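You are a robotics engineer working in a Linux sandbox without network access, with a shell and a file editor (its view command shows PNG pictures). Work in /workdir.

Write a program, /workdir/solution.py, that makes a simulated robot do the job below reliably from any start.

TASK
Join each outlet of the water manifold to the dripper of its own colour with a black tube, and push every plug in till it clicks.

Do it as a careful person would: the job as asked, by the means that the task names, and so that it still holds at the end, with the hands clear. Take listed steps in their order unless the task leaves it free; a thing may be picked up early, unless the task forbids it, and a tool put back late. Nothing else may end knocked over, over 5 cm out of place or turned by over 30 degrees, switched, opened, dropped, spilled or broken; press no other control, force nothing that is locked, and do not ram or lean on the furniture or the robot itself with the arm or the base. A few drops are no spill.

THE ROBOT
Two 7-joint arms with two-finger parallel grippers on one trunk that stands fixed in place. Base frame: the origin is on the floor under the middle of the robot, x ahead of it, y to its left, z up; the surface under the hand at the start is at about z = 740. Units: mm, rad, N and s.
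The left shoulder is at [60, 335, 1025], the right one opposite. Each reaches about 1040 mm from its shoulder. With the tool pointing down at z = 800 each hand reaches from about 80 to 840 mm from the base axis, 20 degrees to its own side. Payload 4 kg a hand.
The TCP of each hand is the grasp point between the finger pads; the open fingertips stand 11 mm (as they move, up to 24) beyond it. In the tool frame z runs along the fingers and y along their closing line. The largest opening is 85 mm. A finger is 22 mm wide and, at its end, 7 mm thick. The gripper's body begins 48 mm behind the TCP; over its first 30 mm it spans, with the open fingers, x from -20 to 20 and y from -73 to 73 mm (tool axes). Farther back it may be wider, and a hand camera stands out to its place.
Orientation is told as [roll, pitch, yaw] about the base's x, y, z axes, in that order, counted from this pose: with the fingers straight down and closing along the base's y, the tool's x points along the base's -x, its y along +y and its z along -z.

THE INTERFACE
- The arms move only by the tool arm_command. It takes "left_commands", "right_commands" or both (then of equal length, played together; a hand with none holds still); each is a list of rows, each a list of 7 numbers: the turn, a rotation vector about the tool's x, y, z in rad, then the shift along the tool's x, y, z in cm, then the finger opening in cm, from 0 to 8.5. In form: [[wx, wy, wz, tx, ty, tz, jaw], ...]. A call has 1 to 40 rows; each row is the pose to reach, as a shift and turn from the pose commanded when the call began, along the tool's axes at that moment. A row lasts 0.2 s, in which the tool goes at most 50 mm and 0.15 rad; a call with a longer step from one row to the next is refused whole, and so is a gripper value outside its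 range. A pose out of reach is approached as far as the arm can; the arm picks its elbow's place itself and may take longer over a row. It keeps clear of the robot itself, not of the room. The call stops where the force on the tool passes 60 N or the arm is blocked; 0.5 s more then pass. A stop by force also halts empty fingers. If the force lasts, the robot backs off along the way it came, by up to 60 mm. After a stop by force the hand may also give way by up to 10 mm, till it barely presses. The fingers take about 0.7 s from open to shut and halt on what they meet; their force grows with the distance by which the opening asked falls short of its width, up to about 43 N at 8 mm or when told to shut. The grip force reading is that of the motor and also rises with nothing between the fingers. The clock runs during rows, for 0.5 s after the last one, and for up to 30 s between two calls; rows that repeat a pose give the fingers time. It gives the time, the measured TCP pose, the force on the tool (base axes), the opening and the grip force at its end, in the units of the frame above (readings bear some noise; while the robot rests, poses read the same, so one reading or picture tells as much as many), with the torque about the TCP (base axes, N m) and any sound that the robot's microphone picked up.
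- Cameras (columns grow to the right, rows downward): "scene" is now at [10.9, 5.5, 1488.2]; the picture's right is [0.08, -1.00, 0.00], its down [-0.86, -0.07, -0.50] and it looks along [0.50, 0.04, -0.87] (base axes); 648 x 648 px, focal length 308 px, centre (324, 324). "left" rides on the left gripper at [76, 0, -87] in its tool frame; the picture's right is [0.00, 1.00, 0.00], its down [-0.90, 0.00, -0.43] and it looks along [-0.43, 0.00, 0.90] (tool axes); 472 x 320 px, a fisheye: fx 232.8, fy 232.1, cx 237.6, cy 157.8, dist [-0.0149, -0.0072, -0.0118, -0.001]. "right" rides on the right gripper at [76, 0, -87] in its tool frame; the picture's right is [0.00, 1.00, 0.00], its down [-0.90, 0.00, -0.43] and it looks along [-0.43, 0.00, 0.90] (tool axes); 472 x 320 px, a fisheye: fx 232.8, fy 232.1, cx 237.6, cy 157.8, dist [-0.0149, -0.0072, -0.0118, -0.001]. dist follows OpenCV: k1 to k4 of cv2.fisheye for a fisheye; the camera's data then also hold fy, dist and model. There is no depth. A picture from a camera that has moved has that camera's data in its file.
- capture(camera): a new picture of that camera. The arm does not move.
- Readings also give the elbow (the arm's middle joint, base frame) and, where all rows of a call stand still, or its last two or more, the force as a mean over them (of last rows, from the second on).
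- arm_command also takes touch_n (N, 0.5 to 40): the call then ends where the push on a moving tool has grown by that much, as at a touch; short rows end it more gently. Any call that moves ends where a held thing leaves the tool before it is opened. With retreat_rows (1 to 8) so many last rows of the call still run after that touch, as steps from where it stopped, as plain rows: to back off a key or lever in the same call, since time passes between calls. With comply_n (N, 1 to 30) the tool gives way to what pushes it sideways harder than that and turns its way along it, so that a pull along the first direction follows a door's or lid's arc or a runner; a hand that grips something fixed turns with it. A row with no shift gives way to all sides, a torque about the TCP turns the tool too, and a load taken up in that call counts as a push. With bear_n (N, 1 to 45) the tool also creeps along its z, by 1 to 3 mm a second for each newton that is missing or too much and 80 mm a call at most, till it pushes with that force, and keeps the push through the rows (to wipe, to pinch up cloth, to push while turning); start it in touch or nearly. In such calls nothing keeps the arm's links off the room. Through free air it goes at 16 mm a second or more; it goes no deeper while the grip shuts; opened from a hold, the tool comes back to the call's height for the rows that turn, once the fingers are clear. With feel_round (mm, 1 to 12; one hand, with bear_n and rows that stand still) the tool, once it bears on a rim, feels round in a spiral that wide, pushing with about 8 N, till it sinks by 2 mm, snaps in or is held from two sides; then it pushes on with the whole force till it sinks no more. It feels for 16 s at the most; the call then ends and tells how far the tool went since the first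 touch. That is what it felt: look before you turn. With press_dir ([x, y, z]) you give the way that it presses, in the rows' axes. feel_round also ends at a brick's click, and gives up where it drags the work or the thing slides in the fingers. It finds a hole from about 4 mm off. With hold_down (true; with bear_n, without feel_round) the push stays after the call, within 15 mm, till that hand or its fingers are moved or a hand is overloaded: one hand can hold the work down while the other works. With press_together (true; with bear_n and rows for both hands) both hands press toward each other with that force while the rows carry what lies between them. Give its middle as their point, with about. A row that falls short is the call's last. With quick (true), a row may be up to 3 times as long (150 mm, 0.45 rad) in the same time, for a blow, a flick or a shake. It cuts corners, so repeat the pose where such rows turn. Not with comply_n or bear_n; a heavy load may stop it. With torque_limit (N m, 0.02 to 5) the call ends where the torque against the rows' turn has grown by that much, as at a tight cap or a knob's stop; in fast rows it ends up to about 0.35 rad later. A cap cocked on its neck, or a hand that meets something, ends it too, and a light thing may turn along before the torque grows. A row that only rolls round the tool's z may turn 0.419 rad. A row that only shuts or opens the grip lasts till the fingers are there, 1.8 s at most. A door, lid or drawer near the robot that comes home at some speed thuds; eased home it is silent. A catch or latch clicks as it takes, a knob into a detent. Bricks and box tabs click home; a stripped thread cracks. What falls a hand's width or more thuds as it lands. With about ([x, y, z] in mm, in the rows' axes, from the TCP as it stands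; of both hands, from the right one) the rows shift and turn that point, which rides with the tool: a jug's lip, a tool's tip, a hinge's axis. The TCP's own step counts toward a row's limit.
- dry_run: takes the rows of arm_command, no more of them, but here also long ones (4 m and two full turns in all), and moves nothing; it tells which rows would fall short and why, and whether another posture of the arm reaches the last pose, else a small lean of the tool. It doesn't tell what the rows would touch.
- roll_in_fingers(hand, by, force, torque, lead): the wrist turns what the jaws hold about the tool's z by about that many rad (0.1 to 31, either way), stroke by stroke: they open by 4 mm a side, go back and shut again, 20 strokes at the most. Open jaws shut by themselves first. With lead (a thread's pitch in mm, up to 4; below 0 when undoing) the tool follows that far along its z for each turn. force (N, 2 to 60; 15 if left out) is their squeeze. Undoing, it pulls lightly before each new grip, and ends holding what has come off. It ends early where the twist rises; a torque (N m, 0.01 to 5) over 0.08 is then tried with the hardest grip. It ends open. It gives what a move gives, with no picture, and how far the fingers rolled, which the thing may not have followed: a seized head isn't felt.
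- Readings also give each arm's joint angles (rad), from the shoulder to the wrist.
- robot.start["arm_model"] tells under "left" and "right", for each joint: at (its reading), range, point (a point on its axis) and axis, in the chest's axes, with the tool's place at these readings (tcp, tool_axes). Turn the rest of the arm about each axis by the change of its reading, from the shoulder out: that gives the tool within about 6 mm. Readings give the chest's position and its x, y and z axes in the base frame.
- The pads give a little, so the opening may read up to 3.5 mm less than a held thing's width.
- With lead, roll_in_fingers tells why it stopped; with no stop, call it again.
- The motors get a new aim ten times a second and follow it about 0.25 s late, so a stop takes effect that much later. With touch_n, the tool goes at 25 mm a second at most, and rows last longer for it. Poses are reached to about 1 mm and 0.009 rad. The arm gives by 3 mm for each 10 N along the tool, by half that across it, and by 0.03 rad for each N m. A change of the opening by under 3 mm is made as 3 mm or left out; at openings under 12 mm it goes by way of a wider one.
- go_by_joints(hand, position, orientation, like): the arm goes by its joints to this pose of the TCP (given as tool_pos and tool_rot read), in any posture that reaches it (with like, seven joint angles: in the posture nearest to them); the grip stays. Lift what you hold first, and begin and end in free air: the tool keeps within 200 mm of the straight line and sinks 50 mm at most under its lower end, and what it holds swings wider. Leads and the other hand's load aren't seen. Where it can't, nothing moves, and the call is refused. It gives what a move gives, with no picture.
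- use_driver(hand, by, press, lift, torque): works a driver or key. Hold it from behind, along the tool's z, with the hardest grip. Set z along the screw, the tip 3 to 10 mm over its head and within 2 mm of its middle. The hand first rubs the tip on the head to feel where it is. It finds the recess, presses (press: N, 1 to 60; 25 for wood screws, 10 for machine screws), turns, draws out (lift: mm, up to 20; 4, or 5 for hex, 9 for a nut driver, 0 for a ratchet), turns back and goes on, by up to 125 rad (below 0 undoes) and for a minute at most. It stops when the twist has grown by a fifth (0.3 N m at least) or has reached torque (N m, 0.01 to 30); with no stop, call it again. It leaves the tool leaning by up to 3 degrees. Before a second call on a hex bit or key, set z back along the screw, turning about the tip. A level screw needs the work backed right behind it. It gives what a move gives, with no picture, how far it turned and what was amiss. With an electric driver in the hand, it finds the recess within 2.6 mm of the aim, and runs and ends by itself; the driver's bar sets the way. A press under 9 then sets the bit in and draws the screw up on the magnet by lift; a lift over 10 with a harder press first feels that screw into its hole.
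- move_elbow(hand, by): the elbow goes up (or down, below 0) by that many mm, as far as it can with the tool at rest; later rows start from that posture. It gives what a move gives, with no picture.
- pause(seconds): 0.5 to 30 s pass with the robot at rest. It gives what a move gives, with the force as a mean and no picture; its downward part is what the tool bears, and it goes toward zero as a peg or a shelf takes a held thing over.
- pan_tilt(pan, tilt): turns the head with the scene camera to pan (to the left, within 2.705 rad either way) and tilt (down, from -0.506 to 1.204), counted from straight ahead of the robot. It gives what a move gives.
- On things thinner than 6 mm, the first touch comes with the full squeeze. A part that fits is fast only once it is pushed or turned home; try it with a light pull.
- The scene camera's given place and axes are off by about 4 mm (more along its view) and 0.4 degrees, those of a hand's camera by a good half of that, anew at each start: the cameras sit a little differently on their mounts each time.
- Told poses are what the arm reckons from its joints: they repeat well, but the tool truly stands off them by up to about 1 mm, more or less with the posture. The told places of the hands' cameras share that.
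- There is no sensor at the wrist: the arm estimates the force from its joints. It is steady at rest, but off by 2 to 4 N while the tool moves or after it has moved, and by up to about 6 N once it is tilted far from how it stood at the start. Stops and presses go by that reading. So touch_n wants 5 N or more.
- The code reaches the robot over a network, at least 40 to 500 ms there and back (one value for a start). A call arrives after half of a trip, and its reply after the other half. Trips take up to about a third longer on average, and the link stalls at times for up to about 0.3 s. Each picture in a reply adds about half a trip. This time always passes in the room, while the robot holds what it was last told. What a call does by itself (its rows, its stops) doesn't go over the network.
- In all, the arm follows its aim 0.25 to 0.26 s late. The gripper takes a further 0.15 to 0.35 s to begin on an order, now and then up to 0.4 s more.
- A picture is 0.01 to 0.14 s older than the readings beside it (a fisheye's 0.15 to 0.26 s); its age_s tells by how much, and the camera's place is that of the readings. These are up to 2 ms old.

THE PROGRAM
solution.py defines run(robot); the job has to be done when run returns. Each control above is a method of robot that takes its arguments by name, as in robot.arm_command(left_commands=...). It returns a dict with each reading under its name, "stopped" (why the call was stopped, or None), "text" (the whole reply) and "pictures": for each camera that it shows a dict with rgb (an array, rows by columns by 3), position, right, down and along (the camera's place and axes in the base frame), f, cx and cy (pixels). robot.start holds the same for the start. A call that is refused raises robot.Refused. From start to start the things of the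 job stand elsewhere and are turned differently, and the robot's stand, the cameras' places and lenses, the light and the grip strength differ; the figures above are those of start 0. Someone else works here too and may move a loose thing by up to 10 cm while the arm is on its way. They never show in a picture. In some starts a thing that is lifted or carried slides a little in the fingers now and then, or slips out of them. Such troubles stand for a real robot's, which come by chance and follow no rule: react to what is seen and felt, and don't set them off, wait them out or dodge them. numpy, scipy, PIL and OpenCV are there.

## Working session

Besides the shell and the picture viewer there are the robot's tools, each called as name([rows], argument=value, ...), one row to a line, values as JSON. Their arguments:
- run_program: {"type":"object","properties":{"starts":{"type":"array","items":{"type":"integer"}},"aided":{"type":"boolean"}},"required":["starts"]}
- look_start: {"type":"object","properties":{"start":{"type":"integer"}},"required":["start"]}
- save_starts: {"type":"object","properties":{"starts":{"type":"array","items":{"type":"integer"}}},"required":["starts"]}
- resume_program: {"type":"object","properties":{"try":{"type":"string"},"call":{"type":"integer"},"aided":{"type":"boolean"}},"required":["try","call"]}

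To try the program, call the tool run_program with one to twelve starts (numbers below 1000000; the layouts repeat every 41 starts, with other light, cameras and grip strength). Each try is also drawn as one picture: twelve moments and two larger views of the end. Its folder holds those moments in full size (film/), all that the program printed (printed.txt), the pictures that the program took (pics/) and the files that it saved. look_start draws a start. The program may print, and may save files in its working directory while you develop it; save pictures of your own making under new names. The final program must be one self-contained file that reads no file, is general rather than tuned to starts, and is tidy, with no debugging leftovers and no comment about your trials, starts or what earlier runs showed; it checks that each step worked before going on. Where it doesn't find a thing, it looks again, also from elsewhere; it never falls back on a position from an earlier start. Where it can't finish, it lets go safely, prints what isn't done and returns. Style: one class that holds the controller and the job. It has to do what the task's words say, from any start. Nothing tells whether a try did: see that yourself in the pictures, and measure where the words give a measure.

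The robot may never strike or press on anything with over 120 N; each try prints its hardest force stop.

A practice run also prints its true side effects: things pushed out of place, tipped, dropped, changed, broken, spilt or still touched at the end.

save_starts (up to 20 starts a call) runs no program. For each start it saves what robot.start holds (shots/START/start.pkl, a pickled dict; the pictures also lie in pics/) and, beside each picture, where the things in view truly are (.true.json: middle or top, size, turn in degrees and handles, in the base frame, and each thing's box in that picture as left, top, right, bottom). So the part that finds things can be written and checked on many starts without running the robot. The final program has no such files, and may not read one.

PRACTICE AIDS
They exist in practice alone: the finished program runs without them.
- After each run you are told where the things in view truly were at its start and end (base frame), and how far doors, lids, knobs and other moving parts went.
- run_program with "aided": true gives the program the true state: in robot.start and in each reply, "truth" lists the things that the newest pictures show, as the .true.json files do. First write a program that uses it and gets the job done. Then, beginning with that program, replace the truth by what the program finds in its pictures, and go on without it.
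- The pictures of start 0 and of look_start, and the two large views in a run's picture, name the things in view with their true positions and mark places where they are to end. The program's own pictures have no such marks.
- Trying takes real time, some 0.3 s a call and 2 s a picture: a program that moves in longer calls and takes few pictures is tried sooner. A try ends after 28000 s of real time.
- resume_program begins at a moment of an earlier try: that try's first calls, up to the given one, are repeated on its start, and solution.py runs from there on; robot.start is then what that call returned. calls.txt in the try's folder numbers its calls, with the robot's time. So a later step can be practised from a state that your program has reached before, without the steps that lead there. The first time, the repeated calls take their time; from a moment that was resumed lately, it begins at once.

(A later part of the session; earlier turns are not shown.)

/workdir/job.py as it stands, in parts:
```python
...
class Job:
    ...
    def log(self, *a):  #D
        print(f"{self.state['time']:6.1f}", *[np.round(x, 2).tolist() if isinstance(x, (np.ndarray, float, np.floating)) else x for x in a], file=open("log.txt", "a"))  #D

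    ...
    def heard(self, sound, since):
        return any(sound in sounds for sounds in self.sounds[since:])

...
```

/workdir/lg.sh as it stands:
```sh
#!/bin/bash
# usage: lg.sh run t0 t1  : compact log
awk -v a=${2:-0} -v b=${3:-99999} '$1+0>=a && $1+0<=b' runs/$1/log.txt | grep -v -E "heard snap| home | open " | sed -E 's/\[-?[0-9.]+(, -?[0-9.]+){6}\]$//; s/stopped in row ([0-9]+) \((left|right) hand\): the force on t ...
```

run_program(starts=[3,4,5,9,19,24,10,20,27,6])

```text
start 3: the program ran to its end; ended at 1375 s after 549 calls; force stops 1, the hardest at 64 N; side effects: none; picture: runs/022_start3/film.png
truly, at the start (base frame, mm): drip tube middle [677.0, 328.0, 743.0]; tube plug middle [574.0, 351.0, 747.0], turned -91.0 degrees; tube plug middle [574.0, 309.0, 747.0], turned -91.0 degrees; drip tube middle [539.0, 253.0, 743.0]; tube plug middle [435.0, 236.0, 747.0], turned -69.0 degrees; tube plug middle [450.0, 197.0, 747.0], turned -69.0 degrees; drip tube middle [639.0, 91.0, 743.0]; tube plug middle [536.0, 115.0, 747.0], turned -91.0 degrees; tube plug middle [535.0, 73.0, 747.0], turned -91.0 degrees; drip tube middle [623.0, -25.0, 743.0]; tube plug middle [532.0, 28.0, 747.0], turned -109.0 degrees; tube plug middle [519.0, -11.0, 747.0], turned -109.0 degrees; drip tube middle [605.0, -112.0, 757.0]; tube plug middle [560.0, -85.0, 747.0], turned -94.0 degrees; tube plug middle [557.0, -126.0, 747.0], turned -93.0 degrees; drip tube middle [618.0, -177.0, 743.0]
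truly, at the end (base frame, mm): drip tube middle [602.0, 157.0, 782.0]; tube plug middle [645.0, 235.0, 774.0], turned 89.0 degrees; tube plug middle [715.0, 83.0, 844.0], turned 90.0 degrees; drip tube middle [592.0, 103.0, 793.0]; tube plug middle [645.0, 7.0, 774.0], turned 90.0 degrees; tube plug middle [716.0, 159.0, 844.0], turned 90.0 degrees; drip tube middle [598.0, -142.0, 785.0]; tube plug middle [715.0, -145.0, 844.0], turned 90.0 degrees; tube plug middle [645.0, -69.0, 774.0], turned 90.0 degrees; drip tube middle [600.0, -8.0, 780.0]; tube plug middle [645.0, 83.0, 774.0], turned 90.0 degrees; tube plug middle [715.0, -69.0, 843.0], turned 89.0 degrees; drip tube middle [601.0, 217.0, 784.0]; tube plug middle [715.0, 235.0, 844.0], turned 91.0 degrees; tube plug middle [645.0, 159.0, 774.0], turned 86.0 degrees; drip tube middle [593.0, -49.0, 791.0]
time 1374.8 seated 12

start 4: the program crashed; ended at 1905 s after 751 calls; force stops 1, the hardest at 63 N; side effects: drip tube a on the floor; picture: runs/022_start4/film.png
truly, at the start (base frame, mm): drip tube middle [482.0, 276.0, 743.0]; tube plug middle [377.0, 289.0, 747.0], turned -85.0 degrees; tube plug middle [380.0, 247.0, 747.0], turned -86.0 degrees; drip tube middle [548.0, 19.0, 757.0]; tube plug middle [476.0, -7.0, 747.0], turned -93.0 degrees; tube plug middle [474.0, -49.0, 747.0], turned -93.0 degrees; drip tube middle [441.0, 33.0, 743.0]; tube plug middle [339.0, 60.0, 747.0], turned -93.0 degrees; tube plug middle [336.0, 18.0, 747.0], turned -93.0 degrees; drip tube middle [557.0, -76.0, 743.0]; tube plug middle [456.0, -104.0, 747.0], turned -62.0 degrees; tube plug middle [476.0, -147.0, 747.0], turned -59.0 degrees; drip tube middle [431.0, -154.0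, 743.0]; tube plug middle [328.0, -132.0, 747.0], turned -90.0 degrees; tube plug middle [327.0, -174.0, 747.0], turned -91.0 degrees; drip tube middle [548.0, -467.0, 743.0]
truly, at the end (base frame, mm): drip tube middle [488.0, -234.0, 797.0]; tube plug middle [615.0, -245.0, 843.0], turned 89.0 degrees; tube plug middle [545.0, -169.0, 774.0], turned 90.0 degrees; drip tube middle [491.0, -112.0, 800.0]; tube plug middle [545.0, -17.0, 774.0], turned -90.0 degrees; tube plug middle [615.0, -169.0, 844.0], turned -90.0 degrees; drip tube middle [489.0, 78.0, 772.0]; tube plug middle [541.0, 59.0, 772.0], turned 89.0 degrees; tube plug middle [614.0, 45.0, 776.0], turned 107.0 degrees; drip tube middle [501.0, -7.0, 778.0]; tube plug middle [615.0, 59.0, 844.0], turned 89.0 degrees; tube plug middle [545.0, -93.0, 774.0], turned 90.0 degrees; drip tube middle [493.0, -148.0, 790.0]; tube plug middle [545.0, -245.0, 774.0], turned 89.0 degrees; tube plug middle [615.0, -93.0, 844.0], turned 90.0 degrees
time cap

start 5: the program ran to its end; ended at 1155 s after 480 calls; force stops 0; side effects: none; picture: runs/022_start5/film.png
truly, at the start (base frame, mm): drip tube middle [519.0, 215.0, 743.0]; tube plug middle [416.0, 234.0, 747.0], turned -91.0 degrees; tube plug middle [415.0, 201.0, 747.0], turned -91.0 degrees; drip tube middle [441.0, 131.0, 743.0]; tube plug middle [345.0, 88.0, 747.0], turned -53.0 degrees; tube plug middle [370.0, 54.0, 747.0], turned -54.0 degrees; drip tube middle [556.0, -87.0, 743.0]; tube plug middle [460.0, -43.0, 747.0], turned -103.0 degrees; tube plug middle [451.0, -84.0, 747.0], turned -103.0 degrees; drip tube middle [474.0, -158.0, 745.0]; tube plug middle [373.0, -128.0, 747.0], turned -96.0 degrees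; tube plug middle [370.0, -168.0, 747.0], turned -95.0 degrees; drip tube middle [453.0, -209.0, 745.0]; tube plug middle [353.0, -235.0, 748.0], turned -66.0 degrees; tube plug middle [360.0, -255.0, 747.0], turned -73.0 degrees; drip tube middle [528.0, -387.0, 743.0]
truly, at the end (base frame, mm): drip tube middle [497.0, -281.0, 779.0]; tube plug middle [544.0, -219.0, 774.0], turned 90.0 degrees; tube plug middle [615.0, -295.0, 844.0], turned 90.0 degrees; drip tube middle [497.0, -45.0, 783.0]; tube plug middle [545.0, -143.0, 774.0], turned 89.0 degrees; tube plug middle [615.0, 9.0, 844.0], turned 90.0 degrees; drip tube middle [496.0, 81.0, 785.0]; tube plug middle [545.0, 9.0, 774.0], turned 89.0 degrees; tube plug middle [615.0, 85.0, 844.0], turned 88.0 degrees; drip tube middle [503.0, -215.0, 781.0]; tube plug middle [615.0, -143.0, 844.0], turned 90.0 degrees; tube plug middle [545.0, -295.0, 774.0], turned 90.0 degrees; drip tube middle [496.0, -5.0, 792.0]; tube plug middle [615.0, -67.0, 844.0], turned -90.0 degrees; tube plug middle [545.0, 85.0, 774.0], turned -91.0 degrees; drip tube middle [491.0, -165.0, 793.0]
time 1155.3 seated 12

start 9: the program crashed; ended at 1903 s after 788 calls; force stops 2, the hardest at 69 N; side effects: drip tube a is still touched; picture: runs/022_start9/film.png
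truly, at the start (base frame, mm): drip tube middle [495.0, 140.0, 743.0]; tube plug middle [419.0, 210.0, 747.0], turned -124.0 degrees; tube plug middle [395.0, 176.0, 747.0], turned -125.0 degrees; drip tube middle [589.0, 70.0, 760.0]; tube plug middle [524.0, 81.0, 747.0], turned -85.0 degrees; tube plug middle [528.0, 39.0, 747.0], turned -85.0 degrees; drip tube middle [609.0, -35.0, 743.0]; tube plug middle [505.0, -10.0, 747.0], turned -83.0 degrees; tube plug middle [510.0, -52.0, 747.0], turned -83.0 degrees; drip tube middle [611.0, -139.0, 743.0]; tube plug middle [507.0, -116.0, 747.0], turned -84.0 degrees; tube plug middle [512.0, -158.0, 747.0], turned -84.0 degrees; drip tube middle [610.0, -344.0, 774.0]; tube plug middle [516.0, -312.0, 747.0], turned -94.0 degrees; tube plug middle [514.0, -354.0, 747.0], turned -94.0 degrees; drip tube middle [483.0, -305.0, 743.0]
truly, at the end (base frame, mm): drip tube middle [559.0, -200.0, 773.0]; tube plug middle [595.0, -295.0, 774.0], turned 89.0 degrees; tube plug middle [665.0, -143.0, 844.0], turned 90.0 degrees; drip tube middle [405.0, 82.0, 764.0]; tube plug middle [448.0, 198.0, 769.0], turned 173.0 degrees; tube plug middle [341.0, -2.0, 747.0], turned 173.0 degrees; drip tube middle [541.0, 81.0, 797.0]; tube plug middle [594.0, 9.0, 774.0], turned 90.0 degrees; tube plug middle [665.0, 85.0, 844.0], turned 90.0 degrees; drip tube middle [543.0, -43.0, 792.0]; tube plug middle [595.0, -143.0, 774.0], turned 89.0 degrees; tube plug middle [665.0, 9.0, 844.0], turned 90.0 degrees; drip tube middle [534.0, -271.0, 819.0]; tube plug middle [665.0, -295.0, 845.0], turned 91.0 degrees; tube plug middle [595.0, -219.0, 774.0], turned 89.0 degrees; drip tube middle [484.0, -304.0, 743.0]
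time cap

start 19: the program ran to its end; ended at 1279 s after 541 calls; force stops 0; side effects: none; picture: runs/022_start19/film.png
truly, at the start (base frame, mm): drip tube middle [504.0, 275.0, 743.0]; tube plug middle [405.0, 239.0, 747.0], turned -59.0 degrees; tube plug middle [427.0, 204.0, 748.0], turned -59.0 degrees; drip tube middle [462.0, 175.0, 743.0]; tube plug middle [355.0, 189.0, 747.0], turned -79.0 degrees; tube plug middle [363.0, 148.0, 747.0], turned -79.0 degrees; drip tube middle [528.0, 51.0, 743.0]; tube plug middle [423.0, 55.0, 747.0], turned -80.0 degrees; tube plug middle [430.0, 13.0, 747.0], turned -80.0 degrees; drip tube middle [474.0, -21.0, 743.0]; tube plug middle [370.0, 7.0, 747.0], turned -88.0 degrees; tube plug middle [372.0, -35.0, 747.0], turned -88.0 degrees; drip tube middle [505.0, -150.0, 769.0]; tube plug middle [441.0, -135.0, 747.0], turned -74.0 degrees; tube plug middle [452.0, -175.0, 747.0], turned -75.0 degrees; drip tube middle [471.0, -256.0, 743.0]
truly, at the end (base frame, mm): drip tube middle [495.0, -56.0, 787.0]; tube plug middle [545.0, 33.0, 774.0], turned 90.0 degrees; tube plug middle [615.0, -119.0, 844.0], turned 90.0 degrees; drip tube middle [499.0, -90.0, 783.0]; tube plug middle [545.0, -195.0, 774.0], turned 88.0 degrees; tube plug middle [615.0, -43.0, 844.0], turned 90.0 degrees; drip tube middle [510.0, 178.0, 776.0]; tube plug middle [615.0, 185.0, 844.0], turned 90.0 degrees; tube plug middle [545.0, 109.0, 774.0], turned 89.0 degrees; drip tube middle [497.0, -167.0, 781.0]; tube plug middle [545.0, -119.0, 774.0], turned 89.0 degrees; tube plug middle [615.0, -195.0, 843.0], turned 89.0 degrees; drip tube middle [498.0, 51.0, 801.0]; tube plug middle [545.0, -43.0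, 774.0], turned 89.0 degrees; tube plug middle [615.0, 109.0, 844.0], turned -89.0 degrees; drip tube middle [492.0, 88.0, 794.0]
time 1278.5 seated 12

start 24: the program crashed; ended at 1901 s after 962 calls; force stops 0; side effects: none; picture: runs/022_start24/film.png
truly, at the start (base frame, mm): drip tube middle [397.0, 356.0, 743.0]; tube plug middle [292.0, 363.0, 747.0], turned -82.0 degrees; tube plug middle [297.0, 321.0, 747.0], turned -82.0 degrees; drip tube middle [453.0, 161.0, 743.0]; tube plug middle [363.0, 215.0, 747.0], turned -109.0 degrees; tube plug middle [349.0, 176.0, 747.0], turned -109.0 degrees; drip tube middle [495.0, 90.0, 743.0]; tube plug middle [395.0, 122.0, 747.0], turned -96.0 degrees; tube plug middle [391.0, 80.0, 747.0], turned -96.0 degrees; drip tube middle [411.0, -15.0, 743.0]; tube plug middle [328.0, 50.0, 747.0], turned -117.0 degrees; tube plug middle [309.0, 13.0, 747.0], turned -117.0 degrees; drip tube middle [497.0, -99.0, 743.0]; tube plug middle [399.0, -60.0, 747.0], turned -100.0 degrees; tube plug middle [393.0, -98.0, 747.0], turned -103.0 degrees; drip tube middle [388.0, -233.0, 743.0]
truly, at the end (base frame, mm): drip tube middle [442.0, 104.0, 793.0]; tube plug middle [495.0, 7.0, 774.0], turned 89.0 degrees; tube plug middle [565.0, 159.0, 844.0], turned 90.0 degrees; drip tube middle [451.0, 144.0, 781.0]; tube plug middle [495.0, 235.0, 774.0], turned 90.0 degrees; drip tube middle [443.0, -14.0, 791.0]; tube plug middle [565.0, -69.0, 844.0], turned 90.0 degrees; tube plug middle [495.0, 83.0, 774.0], turned 91.0 degrees; drip tube middle [417.0, 18.0, 743.0]; tube plug middle [322.0, 54.0, 747.0], turned -100.0 degrees; tube plug middle [315.0, 39.0, 747.0], turned -110.0 degrees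; drip tube middle [441.0, -59.0, 819.0]; tube plug middle [495.0, -145.0, 774.0], turned 91.0 degrees; drip tube middle [439.0, 225.0, 794.0]; tube plug middle [494.0, 159.0, 774.0], turned 89.0 degrees; tube plug middle [565.0, 235.0, 844.0], turned 90.0 degrees
time cap

start 10: the program ran to its end; ended at 1093 s after 410 calls; force stops 0; side effects: none; picture: runs/022_start10/film.png
truly, at the start (base frame, mm): drip tube middle [493.0, 326.0, 743.0]; tube plug middle [396.0, 367.0, 747.0], turned -101.0 degrees; tube plug middle [388.0, 326.0, 747.0], turned -101.0 degrees; drip tube middle [606.0, 210.0, 781.0]; tube plug middle [513.0, 221.0, 747.0], turned -86.0 degrees; tube plug middle [516.0, 179.0, 747.0], turned -86.0 degrees; drip tube middle [521.0, 130.0, 743.0]; tube plug middle [418.0, 108.0, 747.0], turned -67.0 degrees; tube plug middle [434.0, 69.0, 747.0], turned -67.0 degrees; drip tube middle [599.0, -60.0, 743.0]; tube plug middle [500.0, -22.0, 747.0], turned -100.0 degrees; tube plug middle [493.0, -63.0, 747.0], turned -100.0 degrees; drip tube middle [496.0, -99.0, 743.0]; tube plug middle [392.0, -76.0, 747.0], turned -87.0 degrees; tube plug middle [394.0, -118.0, 747.0], turned -88.0 degrees; drip tube middle [529.0, -213.0, 743.0]
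truly, at the end (base frame, mm): drip tube middle [542.0, -49.0, 793.0]; tube plug middle [595.0, -145.0, 774.0], turned 89.0 degrees; tube plug middle [665.0, 7.0, 844.0], turned 90.0 degrees; drip tube middle [553.0, 136.0, 782.0]; tube plug middle [595.0, 235.0, 774.0], turned 90.0 degrees; tube plug middle [665.0, 83.0, 843.0], turned 88.0 degrees; drip tube middle [543.0, -14.0, 791.0]; tube plug middle [665.0, -69.0, 844.0], turned 90.0 degrees; tube plug middle [595.0, 83.0, 774.0], turned 91.0 degrees; drip tube middle [546.0, -142.0, 787.0]; tube plug middle [665.0, -145.0, 844.0], turned 91.0 degrees; tube plug middle [595.0, -69.0, 774.0], turned 91.0 degrees; drip tube middle [539.0, 227.0, 798.0]; tube plug middle [594.0, 159.0, 774.0], turned 90.0 degrees; tube plug middle [665.0, 235.0, 844.0], turned 90.0 degrees; drip tube middle [540.0, 103.0, 795.0]
time 1092.5 seated 12

start 20: the program ran to its end; ended at 1164 s after 473 calls; force stops 0; side effects: none; picture: runs/022_start20/film.png
truly, at the start (base frame, mm): drip tube middle [437.0, 224.0, 743.0]; tube plug middle [332.0, 234.0, 747.0], turned -84.0 degrees; tube plug middle [336.0, 192.0, 747.0], turned -84.0 degrees; drip tube middle [479.0, 104.0, 743.0]; tube plug middle [375.0, 122.0, 747.0], turned -88.0 degrees; tube plug middle [376.0, 80.0, 747.0], turned -88.0 degrees; drip tube middle [558.0, -58.0, 743.0]; tube plug middle [461.0, -16.0, 747.0], turned -102.0 degrees; tube plug middle [452.0, -57.0, 747.0], turned -102.0 degrees; drip tube middle [533.0, -136.0, 743.0]; tube plug middle [430.0, -112.0, 747.0], turned -91.0 degrees; tube plug middle [429.0, -154.0, 747.0], turned -92.0 degrees; drip tube middle [460.0, -191.0, 743.0]; tube plug middle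 [352.0, -194.0, 747.0], turned -65.0 degrees; tube plug middle [369.0, -233.0, 747.0], turned -65.0 degrees; drip tube middle [538.0, -282.0, 743.0]
truly, at the end (base frame, mm): drip tube middle [492.0, -114.0, 794.0]; tube plug middle [615.0, -169.0, 844.0], turned 90.0 degrees; tube plug middle [545.0, -17.0, 774.0], turned 91.0 degrees; drip tube middle [489.0, -235.0, 798.0]; tube plug middle [615.0, -245.0, 844.0], turned 90.0 degrees; tube plug middle [545.0, -169.0, 774.0], turned 90.0 degrees; drip tube middle [498.0, 132.0, 784.0]; tube plug middle [545.0, 59.0, 774.0], turned 89.0 degrees; tube plug middle [615.0, 135.0, 844.0], turned 90.0 degrees; drip tube middle [492.0, 3.0, 790.0]; tube plug middle [545.0, -93.0, 774.0], turned 90.0 degrees; tube plug middle [615.0, 59.0, 844.0], turned 90.0 degrees; drip tube middle [493.0, 35.0, 799.0]; tube plug middle [546.0, 135.0, 774.0], turned -90.0 degrees; tube plug middle [615.0, -17.0, 844.0], turned -90.0 degrees; drip tube middle [493.0, -148.0, 791.0]
time 1164.3 seated 12

start 27: the program ran to its end; ended at 1442 s after 604 calls; force stops 0; side effects: none; picture: runs/022_start27/film.png
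truly, at the start (base frame, mm): drip tube middle [574.0, 293.0, 743.0]; tube plug middle [470.0, 274.0, 747.0], turned -68.0 degrees; tube plug middle [486.0, 235.0, 747.0], turned -68.0 degrees; drip tube middle [511.0, 96.0, 743.0]; tube plug middle [413.0, 151.0, 747.0], turned -110.0 degrees; tube plug middle [410.0, 97.0, 747.0], turned -108.0 degrees; drip tube middle [594.0, 33.0, 745.0]; tube plug middle [488.0, 64.0, 751.0], turned -95.0 degrees; tube plug middle [495.0, 1.0, 747.0], turned -88.0 degrees; drip tube middle [553.0, -89.0, 745.0]; tube plug middle [449.0, -100.0, 747.0], turned -73.0 degrees; tube plug middle [456.0, -128.0, 748.0], turned -78.0 degrees; drip tube middle [485.0, -128.0, 743.0]; tube plug middle [381.0, -153.0, 747.0], turned -64.0 degrees; tube plug middle [401.0, -190.0, 747.0], turned -69.0 degrees; drip tube middle [542.0, -268.0, 743.0]
truly, at the end (base frame, mm): drip tube middle [550.0, -103.0, 785.0]; tube plug middle [593.0, -17.0, 774.0], turned 90.0 degrees; tube plug middle [665.0, -169.0, 844.0], turned 90.0 degrees; drip tube middle [547.0, 6.0, 782.0]; tube plug middle [595.0, -93.0, 774.0], turned 89.0 degrees; tube plug middle [665.0, 59.0, 844.0], turned 90.0 degrees; drip tube middle [562.0, 129.0, 775.0]; tube plug middle [666.0, 135.0, 844.0], turned 90.0 degrees; tube plug middle [595.0, 59.0, 774.0], turned 89.0 degrees; drip tube middle [546.0, -231.0, 779.0]; tube plug middle [595.0, -169.0, 774.0], turned 89.0 degrees; tube plug middle [665.0, -245.0, 844.0], turned 90.0 degrees; drip tube middle [552.0, -165.0, 781.0]; tube plug middle [665.0, -93.0, 844.0], turned 89.0 degrees; tube plug middle [595.0, -245.0, 774.0], turned 90.0 degrees; drip tube middle [546.0, 50.0, 793.0]
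time 1441.2 seated 12

start 6: the program crashed; ended at 1902 s after 904 calls; force stops 3, the hardest at 63 N; side effects: none; picture: runs/022_start6/film.png
truly, at the start (base frame, mm): drip tube middle [474.0, 237.0, 743.0]; tube plug middle [369.0, 248.0, 747.0], turned -85.0 degrees; tube plug middle [373.0, 206.0, 747.0], turned -85.0 degrees; drip tube middle [452.0, 29.0, 743.0]; tube plug middle [366.0, 92.0, 747.0], turned -115.0 degrees; tube plug middle [349.0, 54.0, 747.0], turned -115.0 degrees; drip tube middle [459.0, -73.0, 743.0]; tube plug middle [354.0, -57.0, 747.0], turned -87.0 degrees; tube plug middle [357.0, -99.0, 747.0], turned -87.0 degrees; drip tube middle [492.0, -159.0, 743.0]; tube plug middle [387.0, -155.0, 747.0], turned -80.0 degrees; tube plug middle [394.0, -197.0, 747.0], turned -80.0 degrees; drip tube middle [396.0, -259.0, 743.0]; tube plug middle [291.0, -246.0, 747.0], turned -85.0 degrees; tube plug middle [294.0, -288.0, 747.0], turned -85.0 degrees; drip tube middle [478.0, -443.0, 743.0]
truly, at the end (base frame, mm): drip tube middle [468.0, -98.0, 804.0]; tube plug middle [408.0, 62.0, 753.0], turned -150.0 degrees; tube plug middle [565.0, -219.0, 844.0], turned 89.0 degrees; drip tube middle [446.0, 78.0, 783.0]; tube plug middle [495.0, 9.0, 774.0], turned 89.0 degrees; tube plug middle [565.0, 85.0, 844.0], turned 90.0 degrees; drip tube middle [446.0, -45.0, 785.0]; tube plug middle [495.0, -143.0, 774.0], turned 89.0 degrees; tube plug middle [565.0, 9.0, 844.0], turned 90.0 degrees; drip tube middle [452.0, -209.0, 780.0]; tube plug middle [565.0, -143.0, 844.0], turned 89.0 degrees; tube plug middle [495.0, -295.0, 774.0], turned 90.0 degrees; drip tube middle [439.0, -285.0, 795.0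]; tube plug middle [565.0, -295.0, 844.0], turned 89.0 degrees; tube plug middle [495.0, -219.0, 774.0], turned 90.0 degrees; drip tube middle [408.0, -10.0, 765.0]
time cap
```

```bash
cd /workdir && cat > ev.sh <<'E'
#!/bin/bash
# one-letter event summary per run
for d in runs/$1_start*; do echo -n "$(basename $d): "; awk '
/ survey /{printf " S"} / spread /{printf "w"} / pick /{printf ($0 ~ /\[\]$/ ? "?" : "p")} / hooked /{printf "H"} / comb$/{printf "C"} / landed /{printf "L"}
/ taut True/{printf "t"} / taut False/{printf "F"} / line up /{printf "i"} / feel /{printf "f"} /heard.*snap/{printf "*"} /heard.*pop/{printf "o"} /heard.*thud/{printf "!"} / unplug /{printf "U"} / put down /{printf "D"} / open /{printf " O"}
END{print ""}' $d/log.txt; done
E
chmod +x ev.sh; ./ev.sh 022; grep -h "heard" runs/022_start*/log.txt | cut -c8- | sort | uniq -c; grep -h " gauge " runs/022_start*/log.txt | awk '{m=$NF; if(m<25)a++; else b++} END{print a,b}'
```

```text
022_start10:  SpLptif*if* SpLptif*i* SpLptif*if* SpLptif*if* SpLptifi*i* SpLptif*if* O
022_start19:  SpLCLptif*i* SpLCLCLptif*if* SpLptif*if* SpLptif*if* SpLptif*if* SpLptifififDLptif*if* O
022_start20:  SpL?LpLptif*if* SpLptif*if* SpLptif*if* SpLptif*i* SpLptif*i* Sp Sp S? SwD SpLptif*if* O
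022_start24:  SpHHLptiiiDLptiiiDLptiiiDLptiiiDLptiiiDLptiiiDLptiiiDLptiiiDD SpLptif*i* SpLptif*i* SpLptif*if* SpLptif*if* SpHLpti*if* O Sp S Sp S Sp S Sp S Sp
022_start27:  SpLLptif*i* SpLptif*if* SpLptif*if* SpLptif*if* SpLptif*ifiiUioDLptif*if* Sp Sp SwD SpLptififif*if* O
022_start3:  SpLC!D S!pLptif*if* SpLptif*if* SpLpti*i* SpLCLpti*ifififUioDL?Lptif*i* SpLptif*i* SpLptif*if* O
022_start4:  SpLptifiiDLptifD!D SpLCLCLCLCLCLD! SpLptiiiDLptiiiDD SpLCLptif*if* SpLptif*if* SpLptif*if* Sp SwD SpLptif*i* S? SwD
022_start5:  SpLptif*if* S? SpLpti*if* SpLptif*if* SpLptif*if* SpLptifi*if* Sp SwD SpLCLptif*i* O
022_start6:  SpLptif*if* SpLptif*if* SpLpti*if* SpLptif*i* SpLptif*i* SpLptif*if* OUioCCCCCo!D S? S? S? S? S? SwD SwD SwD SwD S? S? S? S? SwD SwD SwD O SwD S? SwD SwD S? S? S? S? S? SwD SwD SwD
022_start9:  SpLptif*if* SpLptif*if* SpLptif*if* SpLCLCLCLCLCLD SpLptifififDCLptif*if* SpLCLCLCLCLCLD SpLCLCLCLCLCLD
      3 heard pop
      1 heard pop, thud
    112 heard snap
      2 heard thud
      2 heard thud, thud
144 138
```

```bash
cd /workdir && ./lg.sh 022_start10 100 520 130 | grep -E "gauge|push|feel|line up|short"
```

```text
 111.1   short left [377.08,290.52,920.0,-0.0,-0.0,1.57] [-0.48,-26.02,-0.3,-0.0,0.0,-0.0] touch@18 [-0.2,-3.2,0.5] 
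 114.7   gauge left [-5.02,0.0,18.98] 0.5 51.28
 117.1   gauge left [-5.07,0.0,18.94] 0.36 91.55
 119.0   gauge left [-4.66,0.0,19.25] -0.01 23.86
 119.0 line up left (0,4) [571.65,-65.07,793.61,-0.2,-0.01,-0.0]
 130.9   push 7 0.0 [3.2,-0.28,-0.26] [-5.5,1.2,0.0] -0.03 15.2
 132.7   push -3 0.0 [-2.97,-0.52,0.2] [0.6,-0.2,-1.2] 0.0 15.2
 147.3   feel [6.2,0.19,-0.88] [-0.15,0.08,0.0] [-0.8,-0.8,-0.7] stopped in row 2 (left hand): it sank and bears again,or is held 
 149.5   push 24 -0.03 [7.43,-0.13,-0.56] [-24.1,8.2,9.1] 0.39 14.8
 151.2   push 33 -0.03 [9.32,-0.56,-2.35] [-33.6,7.7,9.7] 0.37 14.8
 152.4   push 33 -0.09 [10.01,-0.51,-2.07] [-34.0,9.3,11.4] 0.61 14.8
 153.8   push 33 0.03 [13.73,-0.84,-3.51] [-30.3,11.2,5.6] 0.32 14.8
 167.9   gauge right [-4.52,-0.0,19.32] 0.01 21.29
 170.1 line up right (1,5) [642.01,-144.99,864.14,0.0,0.01,-0.0]
 180.4   push 7 0.0 [2.5,0.8,-1.38] [-12.0,-4.0,0.7] -0.32 14.8
 182.2   push -3 0.0 [-2.91,1.03,-0.33] [0.0,-0.5,0.5] 0.14 14.8
 199.6   feel [5.23,0.03,-2.04] [-0.03,0.04,0.03] [-0.7,1.0,-2.2] stopped in row 2 (right hand): it sank and bears again,or is hel
 201.8   push 24 -0.03 [7.54,0.27,-0.8] [-33.5,-5.3,7.8] 0.11 14.8
 203.4   push 33 -0.03 [12.13,0.22,-1.09] [-33.7,-2.4,6.6] 0.52 14.8
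 293.0   short right [416.33,-43.68,919.94,-0.0,0.0,-1.57] [-0.23,30.48,0.76,0.0,0.0,0.0] touch@17[-0.4,1.3,0.4] 
 297.2   gauge left [-4.62,0.0,19.12] -0.01 9.96
 297.2 line up left (0,2) [572.03,86.91,793.51,-0.2,-0.01,-0.0]
 309.0   push 7 0.0 [3.05,0.15,-0.3] [-7.4,0.2,0.5] -0.15 14.8
 310.8   push -3 0.0 [-2.69,0.46,0.81] [1.8,-0.4,-1.9] 0.16 14.8
 320.7   feel [5.74,0.24,-0.61] [-0.19,0.08,0.0] [-1.0,-0.3,-0.5] stopped in row 2 (left hand): it sank and bears again,or is held
 322.9   push 24 -0.03 [7.19,-0.25,-0.73] [-27.5,5.3,10.4] 0.44 14.8
 324.5   push 33 -0.03 [8.61,-0.69,-2.6] [-34.2,4.1,10.5] 0.35 14.8
 325.7   push 33 -0.09 [9.12,-0.59,-1.73] [-32.8,4.8,13.0] 0.73 14.8
 327.2   push 33 0.03 [13.1,-0.97,-3.69] [-31.9,6.3,6.9] 0.17 14.8
 341.2   gauge right [-5.05,-0.0,20.0] 0.01 5.36
 343.4 line up right (1,4) [641.72,-68.99,864.85,0.0,0.01,-0.0]
 353.7   push 7 0.0 [3.6,0.01,-1.28] [-8.3,0.0,0.5] -0.24 14.8
 355.9   push 24 -0.03 [11.9,0.32,-1.55] [-26.5,-5.1,3.0] 0.02 14.8
 447.5   short right [447.36,-43.54,920.06,0.0,0.0,-1.57] [-0.26,27.74,1.04,-0.0,0.01,0.0] touch@18[-0.3,2.4,-0.3] 
 450.8   gauge left [-5.5,0.0,18.9] 0.27 47.95
 453.1   gauge left [-5.02,0.0,19.26] -0.01 13.81
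 453.1 line up left (0,0) [571.79,238.93,793.62,-0.2,-0.01,-0.0]
 465.4   push 7 0.0 [2.02,-0.36,-0.81] [-9.1,1.3,1.1] -0.3 14.8
 467.2   push -3 0.0 [-3.34,-0.51,0.8] [1.1,0.0,-1.1] 0.11 14.8
 479.6   feel [5.47,0.1,-1.34] [-0.2,0.11,-0.01] [0.0,0.9,-0.7] stopped in row 2 (left hand): it sank and bears again,or is held f
 481.8   push 24 -0.03 [7.69,-0.09,-1.08] [-27.8,2.3,10.7] 0.35 14.8
 483.4   push 33 -0.03 [8.04,-0.57,-2.05] [-30.1,1.4,11.3] 0.54 14.8
 484.6   push 33 -0.09 [8.48,-0.14,-1.45] [-29.8,0.7,12.6] 0.66 14.8
 486.1   push 33 0.03 [12.0,-0.56,-2.85] [-29.9,2.2,7.2] 0.44 14.8
 500.3   gauge right [-5.05,-0.0,18.18] 0.08 4.68
 502.5 line up right (1,2) [643.17,75.79,861.86,0.4,0.08,-0.0]
 513.4   push 7 0.0 [2.71,0.7,-1.63] [-10.9,-2.3,-1.1] -0.32 15.6
 515.2   push -3 0.0 [-2.05,-0.54,0.04] [-1.5,-0.7,-0.5] -0.07 15.6
```

```bash
cd /workdir && ./lg.sh 022_start24 0 330 150 | cut -c1-150
```

```text
  15.2 place [504.57,44.75,0.0] 46 [9,8,9,9,5,6]
  15.2 edge 230.57 pairs [[(0,4),(1,5)],[(0,2),(1,4)],[(0,0),(1,2)],[(1,0),(0,1)],[(1,1),(0,3)],[(1,3),(0,5)]]
  15.2 state [] [] []
  21.4 survey [(393,-98,0.2),(348,176,2.3),(399,-60,4.7),(328,50,3.2),(362,215,2.4),(390,79,1.3),(294,-186,3.4),(297,320,3.6),(291,362,3.7),(283,-226,
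  35.1 pick right [393.23,-97.88,2.91] [[0.16,-0.34,-0.01]]
  39.5   grasp [-0.15,0.11,0.1,0.0,0.0,-0.0] 14.8 [0.3,-0.7,0.6]
  53.0   short right [340.57,-99.3,1140.0,0.0,0.0,-1.57] [-0.97,-2.6,-104.2,0.01,-0.01,-0.61] touch@13[3.8,-0.8,-4.4] 
  53.0 hooked 1.0
  76.8   short right [434.57,292.75,790.0,0.0,0.0,-4.71] [4.53,-95.65,-0.6,-0.0,0.02,-0.0] touch@3 [2.4,-5.4,-0.6] 
  80.6   short right [338.27,197.1,1074.78,0.0,0.0,-2.25] [73.43,-10.8,-251.98,-0.01,0.04,-2.47] touch@3 [2.6,-4.1,-0.4] 
  80.6 hooked -1.0
  83.0   short left [420.0,300.0,980.0,0.0,0.0,1.57] [-0.4,40.7,-0.1,0.0,-0.01,0.0] None [-1.5,-0.1,1.1] 
 133.1 state [] ['right'] []
 138.8 spot [345.57,-110.0] 50.66 curl -30.0
 152.0 landed [([344.08,-128.97,3.06],0.0,1.1),([326.68,50.43,2.96],0.0,4.8),([294.4,-185.67,2.87],0.0,4.3),([318.88,7.87,2.99],0.0,4.8),([283.52,-225
 160.6 pick left [344.08,-128.97,3.06] [[0.23,0.19,-0.01]]
 165.1   grasp [-0.39,-0.27,0.0,0.01,-0.0,-0.0] 15.6 [-0.7,0.2,0.4]
 173.0   short left [375.81,-10.93,920.12,-0.0,-0.0,1.57] [-0.41,-26.77,1.08,-0.01,0.01,0.0] touch@18 [-3.3,-2.0,0.5] 
 173.0   taut True 374.9 [-3.3,-2.0,0.5] [0.7,2.9,0.8]
 174.3 state [] ['left','right'] []
 176.3   gauge left [-4.47,-0.0,18.83] 0.01 44.27
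 178.0   gauge left [-4.62,-0.0,18.71] -0.0 27.61
 179.3   gauge left [-4.59,-0.0,18.73] -0.0 12.52
 179.3 line up left (0,4) [471.66,-65.59,793.15,-0.2,-0.0,0.0]
 183.3   short left [471.66,-65.59,920.0,-0.2,-0.0,0.0] [-12.96,12.99,-2.2,0.02,0.01,0.24] None [-2.9,-0.1,-0.6] 
 183.3   short right [449.05,-273.03,917.66,0.35,0.0,-0.3] [-14.75,12.13,-1.36,-0.07,-0.01,-0.22] None [0.7,-0.4,-0.1] 
 190.2   gauge left [-4.57,-0.0,18.75] 0.01 41.15
 191.9   gauge left [-4.64,0.0,18.69] 0.0 28.23
 193.2   gauge left [-4.44,-0.0,18.85] 0.01 7.47
 193.2 line up left (0,4) [471.96,-65.56,793.3,-0.2,0.01,0.0]
 197.2   short left [471.96,-65.56,920.0,-0.2,0.01,0.0] [-12.36,12.66,-2.2,0.02,0.01,0.24] None [-2.0,0.4,-0.1] 
 197.2   short right [449.05,-273.03,917.66,0.35,0.0,-0.3] [-14.45,12.23,-2.76,-0.07,0.0,-0.23] None [0.5,-0.5,-1.5] 
 204.0   gauge left [-4.81,0.0,18.57] 0.0 45.88
 205.8   gauge left [-4.37,-0.0,18.9] 0.0 29.12
 207.1   gauge left [-4.52,0.0,18.79] 0.0 7.79
 207.1 line up left (0,4) [471.77,-65.58,793.22,-0.2,0.0,0.0]
 210.9   short left [471.77,-65.58,920.0,-0.2,0.0,0.0] [-12.57,13.08,-3.1,0.02,0.01,0.24] None [-2.1,2.6,0.1] 
 210.9   short right [449.05,-273.03,917.66,0.35,0.0,-0.3] [-14.55,12.03,-1.86,-0.07,0.0,-0.23] None [0.5,-1.7,0.5] 
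 214.2 state [] ['right'] ['left']
 214.2 put down left [433.8,-51.8,919.8,-0.18,0.01,0.24] 15.6
 224.6 state [] ['right'] []
 230.9 spot [355.57,-110.0] 48.96 curl -31.82
 243.9 landed [([327.11,50.39,2.96],0.0,4.8),([298.78,-179.34,2.77],0.0,4.2),([390.47,-71.29,1.89],0.0,0.7),([319.29,7.69,2.99],0.0,4.8),([283.9,-225.
 250.3 pick left [390.47,-71.29,1.89] [[-0.49,1.95,-0.09]]
 254.6   grasp [0.5,-0.29,-0.2,-0.0,0.0,-0.0] 15.2 [-1.8,0.6,2.7]
 260.6   short left [387.91,-6.65,920.08,0.0,0.0,1.57] [-0.71,-30.95,0.12,-0.0,0.0,-0.0] touch@17 [0.3,-2.0,0.2] 
 260.6   taut True 375.0 [0.3,-2.0,0.2] [-0.1,1.6,0.4]
 261.9 state [] ['left','right'] []
 263.9   gauge left [-5.26,0.0,18.6] -0.21 52.62
 265.6   gauge left [-5.07,0.0,18.74] -0.2 28.54
 266.9   gauge left [-4.64,0.0,19.08] -0.22 7.5
 266.9 line up left (0,4) [467.52,-65.83,792.03,-0.2,-0.22,0.0]
 271.0   short left [467.52,-65.83,920.0,-0.2,-0.22,0.0] [-11.22,12.03,-2.6,0.02,0.04,0.22] None [-2.2,-0.2,-0.7] 
 271.0   short right [449.05,-273.03,917.66,0.35,0.0,-0.3] [-13.85,12.33,-2.66,-0.07,0.0,-0.22] None [0.1,-0.1,-0.6] 
 278.1   gauge left [-5.02,0.0,18.79] -0.22 46.19
 279.8   gauge left [-4.51,0.0,19.18] -0.18 34.55
 281.1   gauge left [-4.74,0.0,19.0] -0.22 10.41
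 281.1 line up left (0,4) [467.5,-65.84,791.96,-0.2,-0.22,0.0]
 285.2   short left [467.5,-65.84,920.0,-0.2,-0.22,0.0] [-11.2,12.74,-2.1,0.02,0.04,0.23] None [-1.9,0.1,0.4] 
 285.2   short right [449.05,-273.03,917.66,0.35,0.0,-0.3] [-14.65,11.63,-0.96,-0.07,0.0,-0.23] None [-0.3,-1.2,-0.1] 
 292.3   gauge left [-5.25,0.0,18.62] -0.22 52.13
 293.9   gauge left [-4.84,0.0,18.93] -0.21 31.77
 295.3   gauge left [-5.02,0.0,18.79] -0.22 11.87
 295.3 line up left (0,4) [467.29,-65.89,791.71,-0.2,-0.22,0.0]
 299.3   short left [467.29,-65.89,920.0,-0.2,-0.22,0.0] [-11.49,12.99,-2.6,0.02,0.03,0.23] None [-1.9,1.2,-0.5] 
 299.3   short right [449.05,-273.03,917.66,0.35,0.0,-0.3] [-14.15,11.73,-1.96,-0.07,-0.0,-0.23] None [0.0,0.1,-0.3] 
 302.6 state [] ['right'] ['left']
 302.6 put down left [430.6,-53.2,920.1,-0.18,-0.19,0.22] 15.2
 313.7 state [] ['right'] []
 321.3 spot [285.57,130.0] 43.87 curl 2.57
```

```bash
cd /workdir && grep " short " runs/022_start24/log.txt | sed -n 6,7p | sed -E 's/.*None//'; grep " home " runs/022_start24/log.txt | head -4; ls runs/022_start24/pics | grep scene | head -12 | tr '\n' ' '; cat mt.py; grep -h "push 7 0.0" runs/022_start*/log.txt | sed -E 's/.*push 7 0.0 \[([-0-9.]+),.*/\1/' | awk '{printf "%.1f\n", $1}' | sort -n | uniq -c | tr '\n' ';' | tr -s ' '
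```

```text
 [-2.9, -0.1, -0.6] [0.229, 0.749, -0.846, 1.47, 0.534, 1.011, 1.761]
 [0.7, -0.4, -0.1] [-3.061, -0.255, -2.944, 2.086, -0.452, 0.738, 3.054]
   3.5 home left [420.6, 299.7, 1020.4, 0.0, -0.0, 0.8] [-0.55, 0.237, -0.777, 1.749, 0.178, 1.227, 2.065]
   6.5 home right [419.8, -300.0, 1020.1, 0.0, 0.0, -0.8] [-0.565, 0.241, -0.796, 1.751, 0.182, 1.227, 2.065]
 898.6 home left [419.6, 300.6, 1019.7, -0.0, -0.0, 0.8] [-0.552, 0.234, -0.773, 1.754, 0.175, 1.222, 2.075]
 905.6 home right [420.5, -300.2, 1020.3, 0.0, -0.0, -0.8] [-0.583, 0.241, -0.817, 1.752, 0.188, 1.223, 2.061]
000_scene.json 000_scene.png 007_scene.json 007_scene.png 034_scene.json 034_scene.png 039_scene.json 039_scene.png 041_scene.json 041_scene.png 047_scene.json 047_scene.png import sys,glob
from lib import *
d=glob.glob(f'runs/{sys.argv[1]}*')[0]
ims=[]
if sys.argv[2]=='scene':
    fs=sorted(glob.glob(d+'/pics/*scene.png'))[2:]
    if len(sys.argv)>3: fs=[f for f in fs if int(sys.argv[3])<=int(f.split('/')[-1].split('_')[0])<=int(sys.argv[4])]
    for f in fs:
        im=cv2.resize(cv2.imread(f)[170:400,140:520],None,fx=1.6,fy=1.6,interpolation=cv2.INTER_CUBIC);cv2.putText(im,f.split('/')[-1][:-4],(3,14),0,.5,(0,255,255));ims.append(im)
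    cols=3
else:
    fs=sorted(glob.glob(d+'/pics/*t.png'),key=lambda f:int(f.split('/')[-1].split('_')[0]))
    N=[]
    for a in sys.argv[2:]:
        N+=list(range(int(a.split('-')[0]),int(a.split('-')[-1])+1))
    for f in fs:
        if int(f.split('/')[-1].split('_')[0]) in N:
            im=cv2.imread(f);cv2.putText(im,f.split('/')[-1][:-4],(3,14),0,.5,(0,255,255));ims.append(im)
    cols=min(4,len(ims))
cv2.imwrite('v/m.png',mont(ims,cols))
 1 -2.6; 1 0.6; 1 0.7; 1 0.9; 1 1.2; 1 1.4; 1 1.5; 4 1.6; 3 1.7; 2 1.8; 1 1.9; 3 2.0; 7 2.2; 4 2.3; 4 2.4; 6 2.5; 2 2.6; 11 2.7; 3 2.8; 6 2.9; 8 3.0; 11 3.1; 8 3.2; 4 3.3; 11 3.4; 5 3.5; 6 3.6; 2 3.7; 4 3.8; 1 3.9; 1 4.0; 2 4.1; 1 4.3; 1 4.5; 1 4.6; 1 4.7; 1 5.7; 1 7.1;
```

```bash
cd /workdir && python3 mt.py 022_start24 scene 30 62; python3 - <<'P'
import re,glob,numpy as np
R=[]
for f in sorted(glob.glob('/workdir/runs/022_start*/log.txt')):
    L=open(f).read().split('\n')
    for i,l in enumerate(L):
        if ' push 7 0.0' in l:
            num=lambda s:[float(x) for x in re.findall(r'-?\d+\.?\d*',s)]
            a=num(l.split('push 7 0.0')[1])
            fe=None;snap=False
            for m in L[i+1:i+16]:
                if ' feel ' in m and fe is None: fe=num(m.split('feel')[1])[:3]
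                if 'snap' in m: snap=True
                if 'state' in m or 'gauge' in m: break
            R.append((a[0],a[3],fe,snap,f.split('/')[3][4:],l[:6]))
R.sort(key=lambda r:r[0])
for r in R:
    if r[0]<2.05 or not r[3] or (r[2] and np.hypot(r[2][1],r[2][2]+1)>2): print(r)
P
```

```text
(-2.63, -14.1, [9.36, -10.63, 11.97], False, 'start9', '1019.0')
(0.62, -8.3, [5.03, 0.52, 0.12], True, 'start6', ' 568.4')
(0.66, -10.2, [5.15, 0.14, 0.11], True, 'start20', ' 533.7')
(0.86, -12.4, [3.89, 0.18, -0.1], True, 'start20', ' 379.0')
(1.23, -8.5, [4.5, 0.5, -2.16], True, 'start9', ' 110.4')
(1.44, 1.2, [1.98, -0.93, 0.01], False, 'start3', ' 852.7')
(1.51, -9.8, [4.7, -0.49, -2.11], True, 'start27', ' 588.3')
(1.55, -15.4, [6.25, 0.13, -5.06], True, 'start5', ' 831.7')
(1.57, -7.6, [4.85, -0.49, -1.71], True, 'start27', ' 993.6')
(1.64, -7.3, [6.66, -2.66, -4.21], False, 'start9', ' 925.1')
(1.65, -0.1, [2.28, -1.11, -0.72], False, 'start3', ' 762.0')
(1.72, -5.1, [6.06, 1.39, -4.83], True, 'start27', ' 145.0')
(1.72, -7.5, [5.03, 0.16, -1.13], True, 'start3', ' 219.2')
(1.74, -8.4, [5.71, 0.87, -0.94], True, 'start3', ' 979.8')
(1.84, -4.6, [5.4, 0.06, -3.66], False, 'start4', ' 133.6')
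(1.84, -6.0, [4.56, 0.5, -0.48], True, 'start6', ' 848.8')
(1.93, -6.2, [5.45, 0.74, -2.81], True, 'start6', ' 329.6')
(1.96, -7.4, [4.62, -0.82, -1.72], True, 'start27', ' 464.6')
(2.0, -9.4, [5.06, 0.34, -1.9], False, 'start10', ' 816.9')
(2.02, -9.1, [5.47, 0.1, -1.34], True, 'start10', ' 465.4')
(2.16, -9.8, [5.12, -0.22, -4.08], True, 'start27', ' 629.9')
(2.3, -9.1, [6.47, 0.46, -3.98], True, 'start6', ' 891.5')
(2.31, -6.3, [6.2, 0.06, -3.88], True, 'start6', ' 708.0')
(2.4, -4.4, [5.73, -0.18, -2.74], False, 'start4', ' 308.4')
(2.63, -2.4, [5.73, -2.33, -3.9], True, 'start9', '1137.9')
(2.68, -4.7, [7.55, -2.84, -4.61], False, 'start9', ' 972.9')
(2.73, -7.0, [5.49, 0.25, -1.35], False, 'start5', ' 761.6')
(2.81, -7.4, [5.56, 0.1, -2.84], False, 'start27', ' 801.9')
(3.01, -8.7, [8.46, 0.02, -5.76], True, 'start4', '1223.1')
(3.02, -3.4, [7.61, -1.02, -3.65], False, 'start27', '1333.2')
(3.08, -7.9, [6.22, -0.61, -2.05], False, 'start19', '1021.8')
(3.08, -10.1, [6.45, 0.19, -4.33], True, 'start9', '1172.1')
(3.16, -5.4, [3.87, -1.51, -2.07], False, 'start3', ' 798.4')
(3.2, -6.6, [6.75, -1.03, -3.54], False, 'start19', '1105.3')
(3.29, -6.8, [7.07, -0.81, -3.17], False, 'start19', '1066.7')
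(3.34, -2.5, [8.12, -1.26, -4.0], True, 'start27', '1373.0')
(3.36, -4.8, [7.21, -0.82, -2.39], False, 'start27', '1294.2')
(3.41, -5.3, [6.53, 0.99, -3.19], True, 'start27', '1405.8')
(4.07, -5.2, None, False, 'start27', ' 895.4')
(4.52, -5.0, None, False, 'start27', ' 857.2')
(5.66, -0.2, None, False, 'start4', ' 189.5')
(7.11, 1.1, None, False, 'start4', ' 225.4')
```

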